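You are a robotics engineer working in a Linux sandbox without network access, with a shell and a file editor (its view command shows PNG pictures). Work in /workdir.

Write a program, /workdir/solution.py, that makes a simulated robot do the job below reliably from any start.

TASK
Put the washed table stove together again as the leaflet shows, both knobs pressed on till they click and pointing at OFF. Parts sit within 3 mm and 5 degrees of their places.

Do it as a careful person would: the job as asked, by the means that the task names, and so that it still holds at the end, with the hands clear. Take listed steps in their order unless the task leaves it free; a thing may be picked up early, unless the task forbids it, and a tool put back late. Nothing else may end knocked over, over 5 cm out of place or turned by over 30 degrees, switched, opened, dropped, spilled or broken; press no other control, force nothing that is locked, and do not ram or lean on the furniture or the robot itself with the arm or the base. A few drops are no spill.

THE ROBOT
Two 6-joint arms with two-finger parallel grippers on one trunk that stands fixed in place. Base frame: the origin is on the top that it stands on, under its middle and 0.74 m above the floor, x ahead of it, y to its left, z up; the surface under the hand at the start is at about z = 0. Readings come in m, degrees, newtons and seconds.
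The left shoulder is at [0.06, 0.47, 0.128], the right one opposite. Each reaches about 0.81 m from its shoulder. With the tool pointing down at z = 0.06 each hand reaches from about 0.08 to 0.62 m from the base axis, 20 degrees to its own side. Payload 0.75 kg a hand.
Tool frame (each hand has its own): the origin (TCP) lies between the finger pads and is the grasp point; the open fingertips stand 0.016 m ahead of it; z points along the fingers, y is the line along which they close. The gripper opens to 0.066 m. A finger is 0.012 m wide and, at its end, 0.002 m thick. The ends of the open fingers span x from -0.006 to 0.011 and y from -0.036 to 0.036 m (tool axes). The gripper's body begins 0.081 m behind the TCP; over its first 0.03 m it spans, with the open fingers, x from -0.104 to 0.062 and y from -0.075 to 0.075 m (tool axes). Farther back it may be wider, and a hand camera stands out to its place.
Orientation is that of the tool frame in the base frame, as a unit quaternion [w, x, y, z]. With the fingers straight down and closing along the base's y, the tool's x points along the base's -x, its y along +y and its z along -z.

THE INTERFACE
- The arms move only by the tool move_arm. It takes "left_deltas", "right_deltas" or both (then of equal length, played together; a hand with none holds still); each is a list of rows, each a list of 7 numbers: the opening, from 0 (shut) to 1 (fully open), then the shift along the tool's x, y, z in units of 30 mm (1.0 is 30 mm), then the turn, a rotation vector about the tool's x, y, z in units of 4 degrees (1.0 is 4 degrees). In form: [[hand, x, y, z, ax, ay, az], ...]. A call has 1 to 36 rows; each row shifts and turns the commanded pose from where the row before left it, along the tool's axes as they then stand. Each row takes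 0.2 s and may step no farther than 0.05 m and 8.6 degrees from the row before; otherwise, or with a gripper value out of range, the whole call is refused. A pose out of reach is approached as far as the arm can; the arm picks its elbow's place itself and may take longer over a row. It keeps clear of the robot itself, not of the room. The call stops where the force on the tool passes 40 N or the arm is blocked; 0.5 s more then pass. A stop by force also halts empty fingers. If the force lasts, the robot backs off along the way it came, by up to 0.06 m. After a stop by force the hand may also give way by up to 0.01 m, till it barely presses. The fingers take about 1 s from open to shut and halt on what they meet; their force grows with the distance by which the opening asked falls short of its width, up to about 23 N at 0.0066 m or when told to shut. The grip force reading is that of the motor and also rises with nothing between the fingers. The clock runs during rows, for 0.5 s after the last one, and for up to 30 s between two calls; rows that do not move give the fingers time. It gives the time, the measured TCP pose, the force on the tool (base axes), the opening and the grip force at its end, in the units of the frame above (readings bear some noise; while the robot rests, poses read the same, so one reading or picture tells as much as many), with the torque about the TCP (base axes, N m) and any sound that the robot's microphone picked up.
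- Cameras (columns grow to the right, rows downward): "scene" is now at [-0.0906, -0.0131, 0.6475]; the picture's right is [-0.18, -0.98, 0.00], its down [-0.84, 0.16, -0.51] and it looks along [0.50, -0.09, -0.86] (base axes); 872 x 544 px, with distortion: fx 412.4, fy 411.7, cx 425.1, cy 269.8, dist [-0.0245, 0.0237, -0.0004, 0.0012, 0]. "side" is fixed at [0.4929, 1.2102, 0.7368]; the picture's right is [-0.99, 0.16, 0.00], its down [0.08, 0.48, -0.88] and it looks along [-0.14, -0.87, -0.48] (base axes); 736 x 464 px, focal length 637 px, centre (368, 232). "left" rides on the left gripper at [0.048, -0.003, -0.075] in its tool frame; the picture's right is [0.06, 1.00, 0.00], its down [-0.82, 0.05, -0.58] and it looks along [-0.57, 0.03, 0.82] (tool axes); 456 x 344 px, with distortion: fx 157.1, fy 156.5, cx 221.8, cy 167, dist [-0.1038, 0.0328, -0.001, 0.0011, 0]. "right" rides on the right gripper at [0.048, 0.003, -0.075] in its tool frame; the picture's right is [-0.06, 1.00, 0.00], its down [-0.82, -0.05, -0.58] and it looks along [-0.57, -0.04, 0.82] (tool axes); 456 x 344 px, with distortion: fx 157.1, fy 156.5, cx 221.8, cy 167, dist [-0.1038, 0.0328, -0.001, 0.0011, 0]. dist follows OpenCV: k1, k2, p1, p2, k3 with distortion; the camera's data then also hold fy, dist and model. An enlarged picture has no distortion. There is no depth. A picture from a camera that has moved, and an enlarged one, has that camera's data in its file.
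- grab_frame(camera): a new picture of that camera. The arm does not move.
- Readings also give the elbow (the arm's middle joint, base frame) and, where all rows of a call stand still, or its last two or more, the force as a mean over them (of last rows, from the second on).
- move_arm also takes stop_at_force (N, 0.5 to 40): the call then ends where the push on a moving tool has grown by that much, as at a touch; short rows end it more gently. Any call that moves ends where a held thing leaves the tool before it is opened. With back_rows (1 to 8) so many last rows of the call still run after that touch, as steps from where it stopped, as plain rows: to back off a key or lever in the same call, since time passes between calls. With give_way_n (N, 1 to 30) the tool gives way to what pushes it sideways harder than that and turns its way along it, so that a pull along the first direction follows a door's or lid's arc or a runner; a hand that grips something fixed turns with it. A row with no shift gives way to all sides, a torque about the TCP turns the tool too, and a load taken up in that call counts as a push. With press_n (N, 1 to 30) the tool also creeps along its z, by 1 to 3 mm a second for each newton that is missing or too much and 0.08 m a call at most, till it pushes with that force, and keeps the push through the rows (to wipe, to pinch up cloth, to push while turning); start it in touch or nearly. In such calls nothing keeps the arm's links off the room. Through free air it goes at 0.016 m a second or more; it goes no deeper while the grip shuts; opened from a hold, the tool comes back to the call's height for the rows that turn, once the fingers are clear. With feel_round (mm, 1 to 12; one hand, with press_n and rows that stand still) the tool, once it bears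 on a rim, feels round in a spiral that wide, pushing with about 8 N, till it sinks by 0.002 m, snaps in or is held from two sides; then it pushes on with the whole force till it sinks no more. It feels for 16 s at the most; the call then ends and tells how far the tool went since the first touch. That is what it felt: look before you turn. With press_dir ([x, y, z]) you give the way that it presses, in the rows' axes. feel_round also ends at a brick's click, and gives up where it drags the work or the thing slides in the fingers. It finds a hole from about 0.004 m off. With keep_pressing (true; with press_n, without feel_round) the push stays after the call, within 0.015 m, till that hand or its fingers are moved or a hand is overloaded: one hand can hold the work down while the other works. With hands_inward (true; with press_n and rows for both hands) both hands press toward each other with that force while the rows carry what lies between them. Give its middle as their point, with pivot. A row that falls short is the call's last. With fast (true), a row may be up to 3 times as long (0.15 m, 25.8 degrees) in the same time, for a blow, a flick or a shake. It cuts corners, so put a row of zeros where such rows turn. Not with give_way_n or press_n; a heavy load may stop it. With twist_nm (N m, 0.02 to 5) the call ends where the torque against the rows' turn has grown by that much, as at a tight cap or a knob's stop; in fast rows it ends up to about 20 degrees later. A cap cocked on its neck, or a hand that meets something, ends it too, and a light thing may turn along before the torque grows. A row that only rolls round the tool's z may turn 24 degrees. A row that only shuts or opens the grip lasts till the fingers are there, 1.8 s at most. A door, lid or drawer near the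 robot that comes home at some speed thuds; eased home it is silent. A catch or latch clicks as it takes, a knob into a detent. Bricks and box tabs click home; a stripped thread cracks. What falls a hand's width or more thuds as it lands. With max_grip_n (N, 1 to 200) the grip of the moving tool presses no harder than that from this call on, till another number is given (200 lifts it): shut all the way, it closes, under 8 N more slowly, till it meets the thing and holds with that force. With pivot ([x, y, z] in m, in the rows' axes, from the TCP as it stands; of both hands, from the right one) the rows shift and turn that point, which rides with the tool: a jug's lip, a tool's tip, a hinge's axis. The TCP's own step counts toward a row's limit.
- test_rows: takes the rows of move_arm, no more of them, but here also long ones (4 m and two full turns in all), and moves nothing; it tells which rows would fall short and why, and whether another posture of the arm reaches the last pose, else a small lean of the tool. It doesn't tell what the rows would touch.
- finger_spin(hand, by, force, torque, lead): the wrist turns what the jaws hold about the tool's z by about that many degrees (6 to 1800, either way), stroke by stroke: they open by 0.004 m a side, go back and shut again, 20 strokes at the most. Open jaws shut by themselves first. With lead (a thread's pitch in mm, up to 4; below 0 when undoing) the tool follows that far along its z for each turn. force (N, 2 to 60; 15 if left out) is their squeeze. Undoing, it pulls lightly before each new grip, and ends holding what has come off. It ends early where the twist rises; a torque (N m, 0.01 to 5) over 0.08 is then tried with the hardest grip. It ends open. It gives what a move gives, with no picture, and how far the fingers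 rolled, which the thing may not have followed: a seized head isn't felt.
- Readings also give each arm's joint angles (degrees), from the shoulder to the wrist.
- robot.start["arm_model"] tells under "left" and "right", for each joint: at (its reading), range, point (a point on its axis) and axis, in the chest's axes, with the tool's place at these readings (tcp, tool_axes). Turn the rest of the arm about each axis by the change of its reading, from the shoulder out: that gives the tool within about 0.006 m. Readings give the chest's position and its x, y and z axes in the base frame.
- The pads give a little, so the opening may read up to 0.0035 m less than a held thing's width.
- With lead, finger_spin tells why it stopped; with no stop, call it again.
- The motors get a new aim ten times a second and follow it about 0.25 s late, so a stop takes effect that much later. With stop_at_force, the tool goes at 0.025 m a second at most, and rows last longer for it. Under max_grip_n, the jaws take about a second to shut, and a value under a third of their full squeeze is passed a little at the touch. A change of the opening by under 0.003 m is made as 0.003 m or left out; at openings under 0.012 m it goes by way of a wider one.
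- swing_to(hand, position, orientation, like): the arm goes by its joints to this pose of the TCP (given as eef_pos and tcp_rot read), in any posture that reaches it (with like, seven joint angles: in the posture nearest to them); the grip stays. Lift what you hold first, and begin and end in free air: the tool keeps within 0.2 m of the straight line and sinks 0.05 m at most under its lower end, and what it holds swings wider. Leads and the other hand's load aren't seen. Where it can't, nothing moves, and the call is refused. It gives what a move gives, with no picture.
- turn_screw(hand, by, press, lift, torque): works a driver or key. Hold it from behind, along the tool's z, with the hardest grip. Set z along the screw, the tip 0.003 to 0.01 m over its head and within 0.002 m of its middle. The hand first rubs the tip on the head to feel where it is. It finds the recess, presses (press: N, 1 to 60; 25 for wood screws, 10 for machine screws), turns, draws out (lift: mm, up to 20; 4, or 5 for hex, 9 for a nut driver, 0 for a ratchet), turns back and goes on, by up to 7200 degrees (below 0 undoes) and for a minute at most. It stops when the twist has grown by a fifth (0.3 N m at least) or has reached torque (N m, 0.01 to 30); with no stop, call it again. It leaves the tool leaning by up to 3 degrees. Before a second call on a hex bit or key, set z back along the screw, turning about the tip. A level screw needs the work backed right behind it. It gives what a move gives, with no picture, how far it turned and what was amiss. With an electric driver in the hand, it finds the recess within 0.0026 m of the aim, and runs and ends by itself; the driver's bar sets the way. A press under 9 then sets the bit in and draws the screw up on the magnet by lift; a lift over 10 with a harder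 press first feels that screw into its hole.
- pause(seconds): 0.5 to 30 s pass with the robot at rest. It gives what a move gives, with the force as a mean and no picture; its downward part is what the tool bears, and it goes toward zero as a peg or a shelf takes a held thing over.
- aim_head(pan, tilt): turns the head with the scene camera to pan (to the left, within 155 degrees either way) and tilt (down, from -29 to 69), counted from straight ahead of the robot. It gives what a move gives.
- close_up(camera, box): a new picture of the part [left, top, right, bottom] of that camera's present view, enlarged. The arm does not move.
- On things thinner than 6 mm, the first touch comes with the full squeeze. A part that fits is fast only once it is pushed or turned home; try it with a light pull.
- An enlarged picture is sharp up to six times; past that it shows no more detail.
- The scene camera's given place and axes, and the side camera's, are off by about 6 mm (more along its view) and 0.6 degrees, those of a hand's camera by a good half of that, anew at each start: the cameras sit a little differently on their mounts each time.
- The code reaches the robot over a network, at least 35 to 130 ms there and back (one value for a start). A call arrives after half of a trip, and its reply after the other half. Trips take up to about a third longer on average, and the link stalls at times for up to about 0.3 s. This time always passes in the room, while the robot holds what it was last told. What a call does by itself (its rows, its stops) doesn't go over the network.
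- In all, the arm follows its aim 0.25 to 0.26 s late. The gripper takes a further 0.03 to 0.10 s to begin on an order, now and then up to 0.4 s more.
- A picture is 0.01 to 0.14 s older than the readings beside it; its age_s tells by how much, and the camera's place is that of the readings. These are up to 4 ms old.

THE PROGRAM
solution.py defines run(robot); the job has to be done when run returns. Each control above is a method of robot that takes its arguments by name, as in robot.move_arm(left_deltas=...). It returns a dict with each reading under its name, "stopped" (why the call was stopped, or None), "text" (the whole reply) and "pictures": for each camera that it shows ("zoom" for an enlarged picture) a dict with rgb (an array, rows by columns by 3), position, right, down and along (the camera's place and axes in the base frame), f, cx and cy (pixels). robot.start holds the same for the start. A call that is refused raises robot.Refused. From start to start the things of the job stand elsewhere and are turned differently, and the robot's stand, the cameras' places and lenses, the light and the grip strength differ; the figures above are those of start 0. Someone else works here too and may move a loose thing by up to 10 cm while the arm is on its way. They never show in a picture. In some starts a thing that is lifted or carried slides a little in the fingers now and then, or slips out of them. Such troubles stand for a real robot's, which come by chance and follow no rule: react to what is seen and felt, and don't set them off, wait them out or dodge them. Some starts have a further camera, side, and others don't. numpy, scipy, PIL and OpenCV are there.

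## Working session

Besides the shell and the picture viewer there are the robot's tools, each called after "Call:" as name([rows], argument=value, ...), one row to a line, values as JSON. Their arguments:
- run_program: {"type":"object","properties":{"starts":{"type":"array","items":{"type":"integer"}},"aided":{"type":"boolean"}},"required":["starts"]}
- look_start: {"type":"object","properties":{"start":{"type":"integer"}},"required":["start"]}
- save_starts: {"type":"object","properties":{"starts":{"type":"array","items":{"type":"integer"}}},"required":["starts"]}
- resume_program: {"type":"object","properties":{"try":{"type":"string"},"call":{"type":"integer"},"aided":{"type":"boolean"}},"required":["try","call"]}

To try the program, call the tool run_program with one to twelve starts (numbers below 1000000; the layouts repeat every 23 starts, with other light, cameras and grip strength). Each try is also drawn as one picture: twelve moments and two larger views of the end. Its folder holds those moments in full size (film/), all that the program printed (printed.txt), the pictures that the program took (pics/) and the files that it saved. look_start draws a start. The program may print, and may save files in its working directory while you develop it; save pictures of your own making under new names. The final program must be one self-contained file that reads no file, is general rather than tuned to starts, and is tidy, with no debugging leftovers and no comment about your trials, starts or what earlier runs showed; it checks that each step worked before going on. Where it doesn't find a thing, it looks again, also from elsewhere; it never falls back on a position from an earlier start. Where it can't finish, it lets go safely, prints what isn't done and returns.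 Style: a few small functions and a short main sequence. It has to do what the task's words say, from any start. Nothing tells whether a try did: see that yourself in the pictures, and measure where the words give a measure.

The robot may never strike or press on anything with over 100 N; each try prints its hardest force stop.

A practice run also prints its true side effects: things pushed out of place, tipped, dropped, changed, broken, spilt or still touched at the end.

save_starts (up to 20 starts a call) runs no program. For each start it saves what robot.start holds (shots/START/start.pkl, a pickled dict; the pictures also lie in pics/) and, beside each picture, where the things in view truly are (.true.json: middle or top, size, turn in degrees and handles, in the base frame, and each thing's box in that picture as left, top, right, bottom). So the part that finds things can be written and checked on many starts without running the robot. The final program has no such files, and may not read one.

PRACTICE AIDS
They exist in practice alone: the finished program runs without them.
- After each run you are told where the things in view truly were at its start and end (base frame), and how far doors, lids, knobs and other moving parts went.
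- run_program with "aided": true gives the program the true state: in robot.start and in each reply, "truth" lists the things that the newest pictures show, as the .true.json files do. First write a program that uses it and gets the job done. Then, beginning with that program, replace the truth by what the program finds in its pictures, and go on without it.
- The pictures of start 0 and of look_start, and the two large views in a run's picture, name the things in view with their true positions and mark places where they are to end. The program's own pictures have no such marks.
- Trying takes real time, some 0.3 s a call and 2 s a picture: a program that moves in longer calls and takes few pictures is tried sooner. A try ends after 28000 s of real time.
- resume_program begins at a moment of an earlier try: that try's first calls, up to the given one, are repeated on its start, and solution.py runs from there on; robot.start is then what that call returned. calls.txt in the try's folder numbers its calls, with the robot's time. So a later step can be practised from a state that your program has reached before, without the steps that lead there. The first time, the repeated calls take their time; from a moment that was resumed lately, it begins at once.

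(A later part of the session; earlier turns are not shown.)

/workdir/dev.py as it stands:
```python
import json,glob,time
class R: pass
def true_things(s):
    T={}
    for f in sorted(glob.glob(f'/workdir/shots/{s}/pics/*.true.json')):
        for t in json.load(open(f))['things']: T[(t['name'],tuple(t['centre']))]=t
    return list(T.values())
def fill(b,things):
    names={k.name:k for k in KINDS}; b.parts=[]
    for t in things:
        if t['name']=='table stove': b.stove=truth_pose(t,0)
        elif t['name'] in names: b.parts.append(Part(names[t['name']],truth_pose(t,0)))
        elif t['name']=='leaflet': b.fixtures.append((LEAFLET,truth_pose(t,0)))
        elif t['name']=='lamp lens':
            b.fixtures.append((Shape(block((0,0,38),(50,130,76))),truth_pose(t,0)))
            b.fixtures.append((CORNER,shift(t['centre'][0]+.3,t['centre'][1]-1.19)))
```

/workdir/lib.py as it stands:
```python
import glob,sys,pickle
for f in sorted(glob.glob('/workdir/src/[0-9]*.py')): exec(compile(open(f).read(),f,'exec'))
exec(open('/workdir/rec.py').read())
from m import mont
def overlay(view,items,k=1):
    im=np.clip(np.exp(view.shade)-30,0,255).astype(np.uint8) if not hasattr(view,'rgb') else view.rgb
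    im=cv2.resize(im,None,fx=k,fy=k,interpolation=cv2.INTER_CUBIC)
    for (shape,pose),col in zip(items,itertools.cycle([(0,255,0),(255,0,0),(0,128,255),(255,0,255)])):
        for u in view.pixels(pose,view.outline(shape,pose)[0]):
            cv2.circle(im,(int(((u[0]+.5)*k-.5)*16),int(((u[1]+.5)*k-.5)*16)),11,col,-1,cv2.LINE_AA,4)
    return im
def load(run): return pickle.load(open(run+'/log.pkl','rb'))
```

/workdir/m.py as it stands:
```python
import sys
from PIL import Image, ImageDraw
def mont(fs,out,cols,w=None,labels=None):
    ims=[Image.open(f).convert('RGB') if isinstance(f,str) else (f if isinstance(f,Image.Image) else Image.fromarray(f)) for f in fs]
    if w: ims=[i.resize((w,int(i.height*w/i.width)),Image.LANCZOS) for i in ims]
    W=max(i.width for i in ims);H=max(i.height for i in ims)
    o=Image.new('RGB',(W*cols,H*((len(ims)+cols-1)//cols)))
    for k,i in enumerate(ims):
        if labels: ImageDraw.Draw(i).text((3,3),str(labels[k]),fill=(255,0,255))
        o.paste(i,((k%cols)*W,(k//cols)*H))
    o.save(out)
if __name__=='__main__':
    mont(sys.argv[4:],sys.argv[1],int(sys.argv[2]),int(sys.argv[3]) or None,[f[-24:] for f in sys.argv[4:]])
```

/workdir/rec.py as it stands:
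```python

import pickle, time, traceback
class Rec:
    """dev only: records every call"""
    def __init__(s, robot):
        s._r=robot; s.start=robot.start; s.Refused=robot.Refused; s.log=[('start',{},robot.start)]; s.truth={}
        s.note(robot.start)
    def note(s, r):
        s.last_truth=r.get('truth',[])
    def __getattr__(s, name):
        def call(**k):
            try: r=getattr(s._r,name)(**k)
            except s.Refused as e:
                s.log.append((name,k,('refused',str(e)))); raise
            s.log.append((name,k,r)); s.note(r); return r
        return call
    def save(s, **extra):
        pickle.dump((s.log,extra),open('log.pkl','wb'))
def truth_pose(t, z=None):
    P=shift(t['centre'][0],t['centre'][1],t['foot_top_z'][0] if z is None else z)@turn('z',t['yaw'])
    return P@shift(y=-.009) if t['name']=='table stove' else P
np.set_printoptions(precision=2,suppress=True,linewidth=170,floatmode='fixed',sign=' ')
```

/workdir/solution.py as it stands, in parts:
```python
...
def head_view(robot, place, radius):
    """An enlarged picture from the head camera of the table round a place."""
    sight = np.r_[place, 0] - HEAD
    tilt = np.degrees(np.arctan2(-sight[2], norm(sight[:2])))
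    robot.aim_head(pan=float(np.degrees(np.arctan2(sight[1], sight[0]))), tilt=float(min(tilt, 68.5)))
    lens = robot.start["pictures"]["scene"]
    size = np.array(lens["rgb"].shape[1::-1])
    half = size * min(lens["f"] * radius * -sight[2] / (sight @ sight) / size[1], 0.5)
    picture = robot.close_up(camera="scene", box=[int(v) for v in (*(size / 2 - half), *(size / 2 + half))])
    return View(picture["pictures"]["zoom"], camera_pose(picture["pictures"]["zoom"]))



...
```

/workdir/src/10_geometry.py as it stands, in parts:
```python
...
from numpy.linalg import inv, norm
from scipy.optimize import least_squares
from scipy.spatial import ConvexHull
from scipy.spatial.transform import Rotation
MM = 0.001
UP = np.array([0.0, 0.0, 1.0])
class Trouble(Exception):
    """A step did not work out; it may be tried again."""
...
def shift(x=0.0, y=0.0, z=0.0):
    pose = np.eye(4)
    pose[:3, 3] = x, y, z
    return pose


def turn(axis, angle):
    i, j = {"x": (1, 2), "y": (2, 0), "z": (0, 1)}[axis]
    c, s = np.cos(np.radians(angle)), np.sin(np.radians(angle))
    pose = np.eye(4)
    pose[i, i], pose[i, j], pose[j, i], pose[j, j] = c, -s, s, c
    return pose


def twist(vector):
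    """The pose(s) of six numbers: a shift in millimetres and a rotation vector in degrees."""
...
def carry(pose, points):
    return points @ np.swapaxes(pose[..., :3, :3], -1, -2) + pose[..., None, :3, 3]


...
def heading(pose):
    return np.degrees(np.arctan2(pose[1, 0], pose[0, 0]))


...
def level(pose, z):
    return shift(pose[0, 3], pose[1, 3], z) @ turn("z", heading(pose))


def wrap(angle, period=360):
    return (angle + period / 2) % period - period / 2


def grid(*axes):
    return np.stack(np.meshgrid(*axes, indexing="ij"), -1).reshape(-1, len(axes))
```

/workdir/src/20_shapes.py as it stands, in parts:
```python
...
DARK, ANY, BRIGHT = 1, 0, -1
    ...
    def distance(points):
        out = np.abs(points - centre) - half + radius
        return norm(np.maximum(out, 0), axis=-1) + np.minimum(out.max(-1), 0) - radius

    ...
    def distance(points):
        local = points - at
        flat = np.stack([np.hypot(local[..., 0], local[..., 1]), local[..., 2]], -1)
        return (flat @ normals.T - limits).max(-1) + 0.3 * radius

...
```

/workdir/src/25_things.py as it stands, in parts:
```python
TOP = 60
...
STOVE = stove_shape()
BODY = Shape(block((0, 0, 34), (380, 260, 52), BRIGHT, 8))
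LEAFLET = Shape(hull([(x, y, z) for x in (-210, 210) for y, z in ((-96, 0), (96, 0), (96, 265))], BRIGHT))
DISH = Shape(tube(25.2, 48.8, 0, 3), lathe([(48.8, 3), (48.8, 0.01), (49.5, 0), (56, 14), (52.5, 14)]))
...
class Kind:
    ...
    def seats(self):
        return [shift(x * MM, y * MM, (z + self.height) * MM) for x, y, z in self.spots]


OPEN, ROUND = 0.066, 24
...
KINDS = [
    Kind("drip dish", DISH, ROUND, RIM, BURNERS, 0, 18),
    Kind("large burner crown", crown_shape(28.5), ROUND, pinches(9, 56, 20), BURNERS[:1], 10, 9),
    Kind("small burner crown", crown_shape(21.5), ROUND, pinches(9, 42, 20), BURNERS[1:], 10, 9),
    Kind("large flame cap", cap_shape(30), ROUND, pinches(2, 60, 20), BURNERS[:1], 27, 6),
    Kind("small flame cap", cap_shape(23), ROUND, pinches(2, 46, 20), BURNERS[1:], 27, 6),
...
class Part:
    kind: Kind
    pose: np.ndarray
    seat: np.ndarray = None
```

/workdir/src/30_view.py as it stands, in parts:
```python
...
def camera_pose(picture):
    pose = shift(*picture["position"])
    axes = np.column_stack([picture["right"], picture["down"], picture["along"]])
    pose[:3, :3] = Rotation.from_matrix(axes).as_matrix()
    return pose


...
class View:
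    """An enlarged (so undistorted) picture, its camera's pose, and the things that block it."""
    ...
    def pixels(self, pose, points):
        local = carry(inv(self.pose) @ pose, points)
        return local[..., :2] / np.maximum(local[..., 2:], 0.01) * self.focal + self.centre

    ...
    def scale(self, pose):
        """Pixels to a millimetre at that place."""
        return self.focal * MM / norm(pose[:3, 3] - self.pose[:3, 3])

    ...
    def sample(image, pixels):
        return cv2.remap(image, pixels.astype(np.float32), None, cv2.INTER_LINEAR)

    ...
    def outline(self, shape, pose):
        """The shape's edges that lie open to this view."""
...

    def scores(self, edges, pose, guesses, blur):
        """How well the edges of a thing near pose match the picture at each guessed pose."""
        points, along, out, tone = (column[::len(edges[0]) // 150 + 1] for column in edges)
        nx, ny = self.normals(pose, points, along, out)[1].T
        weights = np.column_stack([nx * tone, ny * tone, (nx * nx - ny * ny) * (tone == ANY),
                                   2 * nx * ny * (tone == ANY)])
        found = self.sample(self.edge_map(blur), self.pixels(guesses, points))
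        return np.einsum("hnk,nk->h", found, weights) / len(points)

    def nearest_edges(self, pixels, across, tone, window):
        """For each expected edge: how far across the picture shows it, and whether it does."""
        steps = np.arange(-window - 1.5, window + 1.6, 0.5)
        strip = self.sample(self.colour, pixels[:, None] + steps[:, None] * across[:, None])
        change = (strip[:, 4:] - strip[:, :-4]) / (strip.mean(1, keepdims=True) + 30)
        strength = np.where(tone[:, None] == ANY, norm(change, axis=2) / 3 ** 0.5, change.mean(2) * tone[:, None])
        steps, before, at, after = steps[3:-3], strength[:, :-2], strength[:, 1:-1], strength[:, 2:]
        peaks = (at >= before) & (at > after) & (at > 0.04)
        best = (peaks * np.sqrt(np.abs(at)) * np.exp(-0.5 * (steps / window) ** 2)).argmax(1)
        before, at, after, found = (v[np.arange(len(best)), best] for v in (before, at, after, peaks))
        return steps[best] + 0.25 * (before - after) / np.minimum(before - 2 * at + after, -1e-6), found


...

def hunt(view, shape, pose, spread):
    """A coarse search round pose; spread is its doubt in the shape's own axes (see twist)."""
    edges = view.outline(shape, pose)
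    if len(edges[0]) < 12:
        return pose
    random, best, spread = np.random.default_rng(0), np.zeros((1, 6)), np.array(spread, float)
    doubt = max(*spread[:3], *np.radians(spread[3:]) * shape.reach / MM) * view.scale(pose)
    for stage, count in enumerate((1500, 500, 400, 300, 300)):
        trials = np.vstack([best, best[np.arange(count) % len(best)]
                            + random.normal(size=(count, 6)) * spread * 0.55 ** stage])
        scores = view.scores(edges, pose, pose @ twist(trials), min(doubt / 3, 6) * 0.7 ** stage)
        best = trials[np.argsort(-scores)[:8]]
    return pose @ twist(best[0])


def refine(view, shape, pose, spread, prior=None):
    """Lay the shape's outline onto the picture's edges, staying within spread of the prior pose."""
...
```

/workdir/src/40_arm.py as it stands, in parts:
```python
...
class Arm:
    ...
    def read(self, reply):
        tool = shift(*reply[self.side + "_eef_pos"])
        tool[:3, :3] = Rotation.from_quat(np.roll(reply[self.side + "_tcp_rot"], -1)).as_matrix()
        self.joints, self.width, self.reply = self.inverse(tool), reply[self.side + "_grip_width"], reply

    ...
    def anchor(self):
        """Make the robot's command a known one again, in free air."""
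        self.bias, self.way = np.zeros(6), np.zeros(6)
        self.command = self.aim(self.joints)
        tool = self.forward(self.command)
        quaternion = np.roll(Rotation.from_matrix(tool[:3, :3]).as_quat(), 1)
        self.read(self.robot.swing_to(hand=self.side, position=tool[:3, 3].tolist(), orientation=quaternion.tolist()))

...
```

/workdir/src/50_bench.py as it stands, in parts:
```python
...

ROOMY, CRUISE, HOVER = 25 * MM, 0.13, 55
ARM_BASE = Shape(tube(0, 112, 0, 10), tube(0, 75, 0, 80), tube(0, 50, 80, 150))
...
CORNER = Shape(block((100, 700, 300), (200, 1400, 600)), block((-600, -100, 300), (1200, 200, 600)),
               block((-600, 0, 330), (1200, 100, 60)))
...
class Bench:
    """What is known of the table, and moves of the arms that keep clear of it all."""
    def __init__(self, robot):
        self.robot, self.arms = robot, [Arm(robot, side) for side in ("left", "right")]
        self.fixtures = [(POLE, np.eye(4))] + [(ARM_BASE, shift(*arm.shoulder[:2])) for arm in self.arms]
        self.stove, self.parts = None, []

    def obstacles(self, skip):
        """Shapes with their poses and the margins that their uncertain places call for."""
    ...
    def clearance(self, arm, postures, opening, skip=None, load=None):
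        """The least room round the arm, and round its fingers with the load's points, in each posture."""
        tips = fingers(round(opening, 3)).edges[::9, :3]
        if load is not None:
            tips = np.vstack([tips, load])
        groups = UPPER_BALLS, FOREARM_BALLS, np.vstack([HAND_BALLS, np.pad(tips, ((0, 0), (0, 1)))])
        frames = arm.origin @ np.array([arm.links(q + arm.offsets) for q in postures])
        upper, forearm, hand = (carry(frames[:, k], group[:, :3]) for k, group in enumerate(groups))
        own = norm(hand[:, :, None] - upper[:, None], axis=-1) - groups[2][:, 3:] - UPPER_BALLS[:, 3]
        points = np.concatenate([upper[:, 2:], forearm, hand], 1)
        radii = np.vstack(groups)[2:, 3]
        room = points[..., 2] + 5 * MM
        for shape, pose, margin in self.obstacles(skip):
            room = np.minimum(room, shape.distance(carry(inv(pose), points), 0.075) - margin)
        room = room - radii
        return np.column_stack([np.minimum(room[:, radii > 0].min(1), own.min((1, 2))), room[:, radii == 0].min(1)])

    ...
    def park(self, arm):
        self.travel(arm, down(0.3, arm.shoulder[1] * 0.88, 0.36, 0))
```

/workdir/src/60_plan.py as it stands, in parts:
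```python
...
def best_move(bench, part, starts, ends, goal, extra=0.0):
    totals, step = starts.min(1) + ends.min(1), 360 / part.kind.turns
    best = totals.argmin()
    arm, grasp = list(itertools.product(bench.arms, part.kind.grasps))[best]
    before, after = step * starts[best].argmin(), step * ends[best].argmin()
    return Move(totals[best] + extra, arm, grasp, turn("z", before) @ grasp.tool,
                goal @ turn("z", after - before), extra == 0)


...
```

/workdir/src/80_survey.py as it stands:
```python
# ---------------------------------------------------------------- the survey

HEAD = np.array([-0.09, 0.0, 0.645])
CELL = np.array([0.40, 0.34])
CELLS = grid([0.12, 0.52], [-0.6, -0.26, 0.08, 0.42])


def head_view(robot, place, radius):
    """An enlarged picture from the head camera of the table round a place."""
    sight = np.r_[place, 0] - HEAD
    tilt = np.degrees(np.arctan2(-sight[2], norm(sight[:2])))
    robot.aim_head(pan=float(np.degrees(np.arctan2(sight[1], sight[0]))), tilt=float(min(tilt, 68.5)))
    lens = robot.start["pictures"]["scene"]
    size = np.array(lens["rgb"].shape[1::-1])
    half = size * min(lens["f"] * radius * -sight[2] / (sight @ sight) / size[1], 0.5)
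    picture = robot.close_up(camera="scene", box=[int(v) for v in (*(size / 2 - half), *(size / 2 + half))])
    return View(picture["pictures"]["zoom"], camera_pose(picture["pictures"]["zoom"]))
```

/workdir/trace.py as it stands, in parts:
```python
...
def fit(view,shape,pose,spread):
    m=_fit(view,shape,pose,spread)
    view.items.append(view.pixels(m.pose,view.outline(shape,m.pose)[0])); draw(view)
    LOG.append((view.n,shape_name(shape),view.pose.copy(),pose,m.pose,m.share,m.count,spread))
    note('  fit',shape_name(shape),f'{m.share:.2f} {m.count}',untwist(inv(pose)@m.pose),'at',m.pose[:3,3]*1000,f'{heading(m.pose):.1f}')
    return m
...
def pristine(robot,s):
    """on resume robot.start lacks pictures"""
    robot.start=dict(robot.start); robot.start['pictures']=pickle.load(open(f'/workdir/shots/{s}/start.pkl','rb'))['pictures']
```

```bash
cd /workdir; cat >> src/80_survey.py <<'E'
def scan(view, shape, period, places, step, keep):
    """The few level poses on the places at which the view shows something most like the shape."""
    found = []
    for yaw in np.arange(0, period, 1.5 * np.degrees(step * MM / shape.reach)) if period else [0]:
        pose = shift(*places.mean(0)) @ turn("z", yaw)
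        guesses = np.tile(pose, (len(places), 1, 1))
        guesses[:, :3, 3] = places
        edges = shape.outline(carry(inv(pose), view.pose[None, :3, 3])[0])
        scores = view.scores(edges, pose, guesses, 0.55 * step * view.scale(pose), 60)
        found += [(scores[k], guesses[k].copy()) for k in np.argsort(-scores)[:60]]
    best = []
    for _, pose in sorted(found, key=lambda item: -item[0]):
        if len(best) < keep and all(norm((pose - other)[:3, 3]) > 0.02 for other in best):
            best.append(pose)
    return best


E
python3 - <<'E'
p='/workdir/src/30_view.py'; s=open(p).read()
s=s.replace("def scores(self, edges, pose, guesses, blur):","def scores(self, edges, pose, guesses, blur, most=150):").replace("len(edges[0]) // 150 + 1","len(edges[0]) // most + 1")
open(p,'w').write(s)
E
cat > a19.py <<'E'
from lib import *
import time
D=pickle.load(open('heads.pkl','rb')); names=[k.name for k in KINDS]; OUT=[]
for s in map(int,sys.argv[1:]):
    d=D[s]; V=[View(p,P) for p,P in d['views']]; t0=time.time()
    st=truth_pose([t for t in d['things'] if t['name']=='table stove'][0],0)
    for c in grid([.1,.35,.6],[-.63,-.36,-.09,.18,.45]):
        v=V[int(c[1]<0)]
        places=np.pad(c+grid(np.arange(-.128,.128,.004),np.arange(-.136,.136,.004)),((0,0),(0,1)))
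        places=places[BODY.distance(carry(inv(st),places+.03*UP),.02)>.01]
        if not len(places): continue
        for k in KINDS:
            for pose in scan(v,k.shape,0 if k.turns==ROUND else min(180,360/k.turns),places,4,2):
                sp=(3,3,0.01,0.01,0.01,0 if k.turns==ROUND else 8)
                m=refine(v,k.shape,pose,sp); e=v.outline(k.shape,m.pose)
                if len(e[0])<12: continue
                sc=v.scores(e,m.pose,m.pose[None],1)[0]
                near=min(d['things'],key=lambda t:norm(np.array(t['centre'][:2])-m.pose[:2,3]))
                dist=norm(np.array(near['centre'][:2])-m.pose[:2,3])
                OUT.append((s,k.name,near['name'] if dist<.02 else ('~'+near['name'] if dist<.08 else 'none'),m.share,sc,m.pose,int(c[1]<0)))
    print(s,time.time()-t0,flush=True)
pickle.dump(OUT,open(f'/tmp/out{sys.argv[1]}.pkl','wb'))
E
python3 a19.py 0 1 3 4 6 7 & python3 a19.py 8 10 12 14 17 19; wait
cat > a20.py <<'E'
from lib import *
O=pickle.load(open('/tmp/out0.pkl','rb'))+pickle.load(open('/tmp/out8.pkl','rb'))
for k in KINDS:
    T={}
    for o in O:
        if o[1]==k.name==o[2]:
            key=(o[0],o[5][1,3]>-.05 if len(k.spots)>1 else 0); T[key]=max(T.get(key,(0,0)),(o[4],o[3]))
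    T=sorted(T.values()); F=sorted([o for o in O if o[1]==k.name!=o[2]],key=lambda o:-o[4])
    print(k.name,len(T),'true low',np.round(T[:4],2).tolist(),'med',np.median(T,0))
    print('    false',[(o[2][-8:],round(float(o[4]),2),round(o[3],2)) for o in F[:7]])
E
python3 a20.py
```

```text
0 22.692763090133667
8 22.841949224472046
1 22.025225162506104
10 21.842822551727295
3 21.63697385787964
12 22.267050981521606
4 21.53378462791443
14 21.624515056610107
6 21.68623685836792
17 22.500518321990967
7 22.032018661499023
19 22.415800094604492
drip dish 24 true low [[0.62, 0.78], [0.64, 0.74], [0.64, 0.77], [0.64, 0.84]] med [ 0.69  0.80]
    false [('none', 0.38, 0.36), ('none', 0.37, 0.38), ('rip dish', 0.37, 0.26), ('none', 0.35, 0.38), ('none', 0.35, 0.35), ('rip dish', 0.34, 0.27), ('none', 0.34, 0.34)]
large burner crown 12 true low [[0.47, 0.7], [0.48, 0.83], [0.49, 0.73], [0.52, 0.76]] med [ 0.55  0.75]
    false [('er crown', 0.51, 0.44), ('lame cap', 0.5, 0.38), ('lame cap', 0.49, 0.36), ('er crown', 0.49, 0.45), ('ob bezel', 0.48, 0.43), ('ob bezel', 0.48, 0.43), ('lame cap', 0.48, 0.38)]
small burner crown 12 true low [[0.55, 0.77], [0.56, 0.65], [0.58, 0.65], [0.58, 0.67]] med [ 0.62  0.77]
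    false [('ob bezel', 0.52, 0.42), ('ob bezel', 0.52, 0.38), ('ob bezel', 0.51, 0.36), ('lame cap', 0.49, 0.39), ('lame cap', 0.48, 0.46), ('lame cap', 0.47, 0.33), ('lame cap', 0.47, 0.52)]
large flame cap 12 true low [[0.89, 1.0], [0.9, 1.0], [0.9, 1.0], [0.91, 1.0]] med [ 0.92  1.00]
    false [('er crown', 0.72, 0.52), ('er crown', 0.72, 0.57), ('er crown', 0.69, 0.58), ('er crown', 0.67, 0.55), ('er crown', 0.67, 0.67), ('lame cap', 0.66, 0.45), ('er crown', 0.62, 0.67)]
small flame cap 12 true low [[0.87, 1.0], [0.88, 0.9], [0.9, 1.0], [0.91, 1.0]] med [ 0.91  1.00]
    false [('rip dish', 0.94, 0.76), ('rip dish', 0.94, 0.76), ('rip dish', 0.87, 0.71), ('rip dish', 0.87, 0.71), ('rip dish', 0.76, 0.69), ('rip dish', 0.75, 0.67), ('ove knob', 0.74, 0.53)]
pan stand 24 true low [[0.61, 0.79], [0.69, 0.56], [0.69, 0.55], [0.7, 0.75]] med [ 0.72  0.84]
    false [('an stand', 0.37, 0.36), ('none', 0.34, 0.24), ('an stand', 0.34, 0.34), ('an stand', 0.33, 0.3), ('an stand', 0.32, 0.26), ('an stand', 0.32, 0.34), ('an stand', 0.32, 0.29)]
knob bezel 24 true low [[0.46, 0.88], [0.48, 0.8], [0.51, 0.72], [0.52, 0.78]] med [ 0.60  0.81]
    false [('lame cap', 0.56, 0.64), ('lame cap', 0.55, 0.62), ('lame cap', 0.54, 0.61), ('lame cap', 0.54, 0.61), ('lame cap', 0.54, 0.61), ('lame cap', 0.54, 0.64), ('lame cap', 0.53, 0.64)]
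stove knob 22 true low [[0.46, 0.51], [0.48, 0.45], [0.49, 0.63], [0.49, 0.35]] med [ 0.57  0.61]
    false [('ove knob', 0.57, 0.52), ('humb nut', 0.56, 0.39), ('humb nut', 0.53, 0.43), ('none', 0.52, 0.43), ('none', 0.5, 0.47), ('none', 0.5, 0.39), ('none', 0.5, 0.48)]
```

```bash
cd /workdir; cat > a21.py <<'E'
from lib import *
D=pickle.load(open('heads.pkl','rb')); ims=[]
xs,ys=np.arange(.85,-.1,-.005),np.arange(.75,-.9,-.005)
G=np.pad(grid(xs,ys),((0,0),(0,1))).reshape(len(xs),len(ys),3)
for s in D:
    V=[View(p,P) for p,P in D[s]['views']]
    top=np.where(G[...,1:2]>0,*[v.sample(v.colour,v.pixels(np.eye(4),G)) for v in V])
    l=np.log(top+8); a=l[...,0]-l[...,2]; b=l[...,1]-(l[...,0]+l[...,2])/2; r=l[...,0]-l[...,1]
    m=(G[...,0]<.65)&(G[...,0]>0)&(abs(G[...,1])<.55); 
    ref=np.median(r[m&(r>np.median(r[m]))]); wh=np.percentile(r[m],15)
    print(s,'r/g wood',ref.round(2),'neutral',wh.round(2),'r/b',np.median(a[m]).round(2))
    ims+= [top.astype(np.uint8),cv2.applyColorMap(np.clip((r-wh)/(ref-wh)*170,0,255).astype(np.uint8),cv2.COLORMAP_JET)[...,::-1]]
mont(ims,'v/a.png',6)
E
python3 a21.py
```

```text
0 r/g wood 0.21 neutral -0.0 r/b 0.46
1 r/g wood 0.29 neutral 0.08 r/b 0.59
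3 r/g wood 0.16 neutral -0.05 r/b 0.41
4 r/g wood 0.22 neutral 0.02 r/b 0.48
6 r/g wood 0.22 neutral 0.0 r/b 0.39
7 r/g wood 0.23 neutral 0.01 r/b 0.51
8 r/g wood 0.25 neutral 0.03 r/b 0.52
10 r/g wood 0.17 neutral -0.04 r/b 0.36
12 r/g wood 0.24 neutral 0.03 r/b 0.53
14 r/g wood 0.19 neutral -0.02 r/b 0.4
17 r/g wood 0.16 neutral -0.03 r/b 0.35
19 r/g wood 0.25 neutral 0.04 r/b 0.53
```

View /workdir/v/a.png

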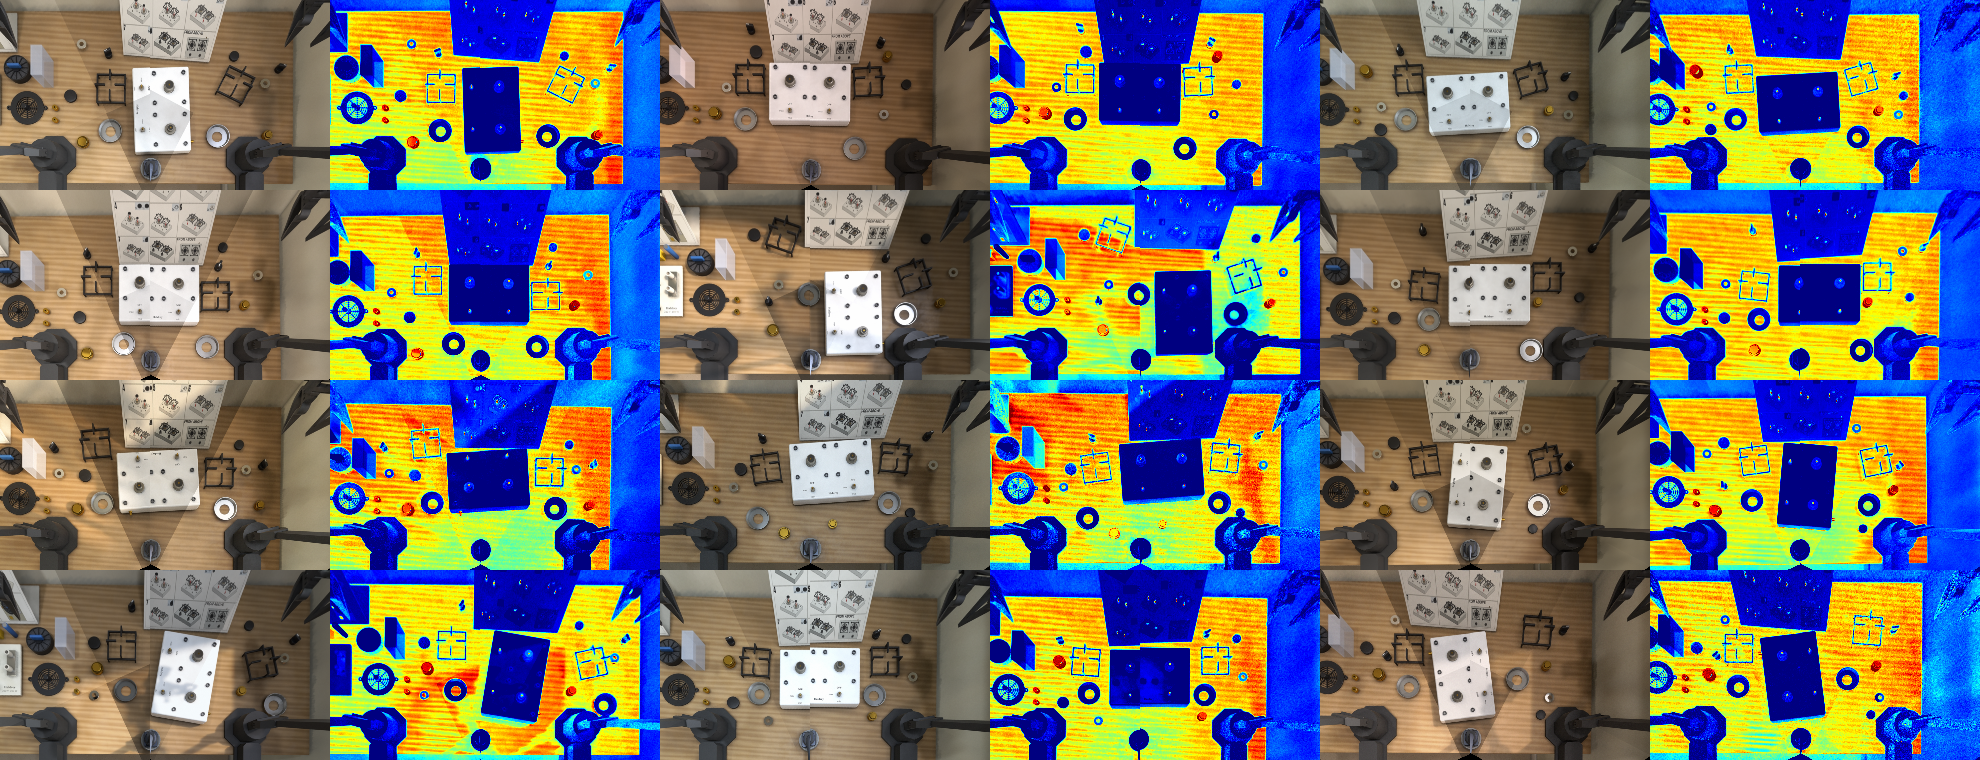

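```bash
cd /workdir; cat > src/80_survey.py <<'E'
# ---------------------------------------------------------------- the survey

HEAD = np.array([-0.09, 0.0, 0.645])
CELL = np.array([0.26, 0.28])
CELLS = grid(0.34 + CELL[0] * np.arange(-1, 2), -0.07 + CELL[1] * np.arange(-2, 3))
SEARCH_ORDER = sorted(KINDS, key=lambda kind: -kind.shape.reach)


def head_view(robot, place, radius):
    """An enlarged picture from the head camera of the table round a place."""
    sight = np.r_[place, 0] - HEAD
    pan, dip = np.degrees([np.arctan2(sight[1], sight[0]), np.arctan2(-sight[2], norm(sight[:2]))])
    robot.aim_head(pan=float(pan), tilt=float(min(dip, 68.5)))
    lens = robot.start["pictures"]["scene"]
    size = np.array(lens["rgb"].shape[1::-1])
    half = size * min(lens["f"] * radius * -sight[2] / (sight @ sight) / size[1], 0.5)
    reply = robot.close_up(camera="scene", box=[int(v) for v in (*(size / 2 - half), *(size / 2 + half))])
    return View(reply["pictures"]["zoom"], camera_pose(reply["pictures"]["zoom"]))


def patch(middle, size, step):
    """Places on the table, step millimetres apart."""
    return grid(*(np.arange(m - s / 2, m + s / 2, step * MM) for m, s in zip(middle, size)), [0.0])


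def scan(view, shape, yaws, places, step, keep):
    """The best few matches of a shape that stands level on one of the places, turned by one of the yaws."""
    found, poses = [], []
    for yaw in yaws:
        pose = shift(*places.mean(0)) @ turn("z", yaw)
        guesses = np.tile(pose, (len(places), 1, 1))
        guesses[:, :3, 3] = places
        edges = shape.outline(carry(inv(pose), view.pose[None, :3, 3])[0])
        scores = view.scores(edges, pose, guesses, 0.55 * step * view.scale(pose), 60)
        found += [(scores[k], guesses[k].copy()) for k in np.argsort(-scores)[:60]]
    for _, pose in sorted(found, key=lambda item: -item[0]):
        if len(poses) < keep and all(norm((pose - other)[:3, 3]) > 0.02 for other in poses):
            poses.append(pose)
    return [fit(view, shape, pose, (step / 2, step / 2, 0, 0, 0, np.ptp(yaws) / len(yaws) / 2)) for pose in poses]


def find_stove(bench):
    for place, radius in (((0.3, -0.07), 0.45), ((0.3, 0.15), 0.5), ((0.3, -0.3), 0.5)):
        view = head_view(bench.robot, place, radius)
        body = best(scan(view, BODY, np.arange(0, 180, 5), patch(place, (0.4, 0.5), 12), 12, 3))
        flips = [body.pose @ turn("z", flip) for flip in (0, 180)]
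        if bench.stove is not None:
            flips = [min(flips, key=lambda pose: abs(wrap(heading(pose) - heading(bench.stove))))]
        stove = best([fit(view, STOVE, pose, (4, 4, 0, 0, 0, 1)) for pose in flips])
        if stove.share > 0.45 or bench.stove is not None and body.share > 0.45:
            return stove.pose
    raise Trouble("the stove is not to be seen")


def find_leaflet(bench):
    view = head_view(bench.robot, (0.7, -0.07), 0.7)
    leaflet = best(scan(view, LEAFLET, np.arange(-102, -77, 3), patch((0.62, -0.07), (0.3, 0.6), 10), 10, 3))
    bench.fixtures.append((LEAFLET, leaflet.pose))


def map_room(bench, views):
    """Find the walls and other people's things where the table does not have the colour of wood."""
    places = patch(CELLS.mean(0), (1.0, 1.6), 5)
    nearest = norm(places[:, None, :2] - CELLS, axis=2).argmin(1)
    colours = np.zeros(places.shape)
    for k, view in enumerate(views):
        colours[nearest == k] = view.sample(view.colour, view.pixels(np.eye(4), places[nearest == k])[None])[0]
    places = places.reshape(len(np.unique(places[:, 0])), -1, 3)
    redness = np.log((colours[:, 0] + 8) / (colours[:, 1] + 8)).reshape(places.shape[:2])
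    wood = redness > np.percentile(redness, 80) - 0.115
    x, y, _ = np.moveaxis(places, 2, 0)
    back, side = x[wood.mean(1) > 0.2].max(), y[:, wood[x[:, 0] > 0.2].mean(0) > 0.3].min()
    patches = label(binary_opening(~wood & (x > 0) & (x < back - 0.02) & (y > side + 0.02), np.ones((5, 5))))[0]
    known = np.min([shape.distance(carry(inv(pose), places.reshape(-1, 3) + 10 * MM * UP), 0.02)
                    for shape, pose, _ in bench.obstacles(None)], axis=0).reshape(x.shape) < 0.01
    bench.clutter = KDTree(places[(patches > 0) & ~np.isin(patches, patches[known]), :2])
    bench.fixtures.append((CORNER, shift(back, side)))


def find_parts(bench, kind, sights):
    """Add the loose parts of a kind that these views of cells show."""
    shape, matches = kind.shape, []

    def vacant(places):
        return np.all([norm(places[:, :2] - part.pose[:2, 3], axis=1) > 0.8 * (shape.high[0] + part.kind.shape.high[0])
                       for part in bench.parts] + [np.ones(len(places))], axis=0)

    yaws = [0] if kind.turns == ROUND else np.arange(0, 360 / kind.turns, np.degrees(6 * MM / shape.reach))
    for view, cell in sights:
        places = patch(cell, CELL, 4)
        places[BODY.distance(carry(inv(bench.stove), places + 0.03 * UP), 0.01) < 0, 2] = TOP * MM
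        if vacant(places).any():
            matches += scan(view, shape, yaws, places[vacant(places)], 4, 2)
    for match in sorted(matches, key=lambda match: -match.share):
        missing = len(kind.spots) - sum(part.kind is kind for part in bench.parts)
        if missing and match.share > 0.55 and vacant(match.pose[None, :3, 3])[0]:
            bench.parts.append(Part(kind, match.pose))


def survey(bench):
    """Find the stove and all loose parts with the head camera; gives its views of the cells."""
    for arm in bench.arms:
        bench.park(arm)
    bench.parts = [part for part in bench.parts if part.seat is not None]
    bench.put_stove(find_stove(bench))
    views = [head_view(bench.robot, cell, 0.36) for cell in CELLS]
    for kind in SEARCH_ORDER:
        if bench.open_seats(kind):
            find_parts(bench, kind, zip(views, CELLS))
    return views


E
python3 - <<'E'
p='/workdir/src/10_geometry.py'; s=open(p).read()
s=s.replace("from scipy.optimize","from scipy.ndimage import binary_opening, label\nfrom scipy.optimize").replace("import ConvexHull","import ConvexHull, KDTree")
open(p,'w').write(s)
p='/workdir/src/30_view.py'; s=open(p).read()
s=s.replace('''def hunt(''','''def best(matches):
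    return max(matches, key=lambda match: match.share)


def hunt(''').replace("random, best, spread = np","random, kept, spread = np").replace("np.vstack([best, best[np.arange(count) % len(best)]","np.vstack([kept, kept[np.arange(count) % len(kept)]").replace("        best = trials[","        kept = trials[").replace("twist(best[0])","twist(kept[0])")
s=s.replace("best = (peaks","peak = (peaks").replace("np.arange(len(best)), best]","np.arange(len(peak)), peak]").replace("steps[best]","steps[peak]")
open(p,'w').write(s)
p='/workdir/src/60_plan.py'; s=open(p).read()
s=s.replace("best = totals.argmin()","k = totals.argmin()").replace("[best]","[k]")
open(p,'w').write(s)
p='/workdir/src/50_bench.py'; s=open(p).read()
s=s.replace('''        self.stove, self.parts = None, []
''','''        self.stove, self.parts, self.clutter = None, [], KDTree(np.zeros((0, 2)))

    def put_stove(self, pose):
        self.stove = level(pose, 0)
        for part in self.parts:
            if part.seat is not None:
                part.pose = self.stove @ part.kind.seats()[part.seat]

    def open_seats(self, kind):
        taken = [part.seat for part in self.parts if part.kind is kind]
        return [seat for seat in range(len(kind.spots)) if seat not in taken]
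''')
s=s.replace('''        room = room - radii
''','''        aside = self.clutter.query(points[..., :2], distance_upper_bound=0.075)[0]
        clutter = np.hypot(aside, np.maximum(points[..., 2] - CLUTTER_HEIGHT, 0))
        room = np.minimum(room - radii, np.maximum(clutter - radii, MM))
''').replace("ROOMY, CRUISE, HOVER = 25 * MM, 0.13, 55","ROOMY, CLUTTER_HEIGHT, CRUISE, HOVER = 25 * MM, 80 * MM, 0.13, 55")
open(p,'w').write(s)
p='/workdir/src/25_things.py'; s=open(p).read()
s=s.replace("(96, 265))], BRIGHT))","(96, 265))]))").replace("    seat: np.ndarray = None","    seat: int = None")
open(p,'w').write(s)
E
cat > t6.py <<'E'
exec(open('/workdir/dev.py').read())
def run(robot):
    robot=ROB[0]=Rec(robot); V=[]
    try:
        b=Bench(robot)
        for arm in b.arms: arm.anchor(); b.park(arm)
        for c,r in [((.3,-.07),.45),((.7,-.07),.7)]+[(c,.36) for c in CELLS]:
            v=head_view(robot,c,r); V.append(((tuple(c),r),dict(rgb=v.rgb,f=v.focal,cx=v.centre[0],cy=v.centre[1]),v.pose))
    except Exception: traceback.print_exc(file=sys.stdout)
    finally:
        T={}
        for n,k,r in robot.log:
            for t in (r.get('truth') or []): T[t['name'],tuple(t['centre'])]=t
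        pickle.dump(dict(views=V,things=list(T.values())),open('heads.pkl','wb'))
E
./build.sh rec.py trace.py t6.py
```

```text
(no output)
```

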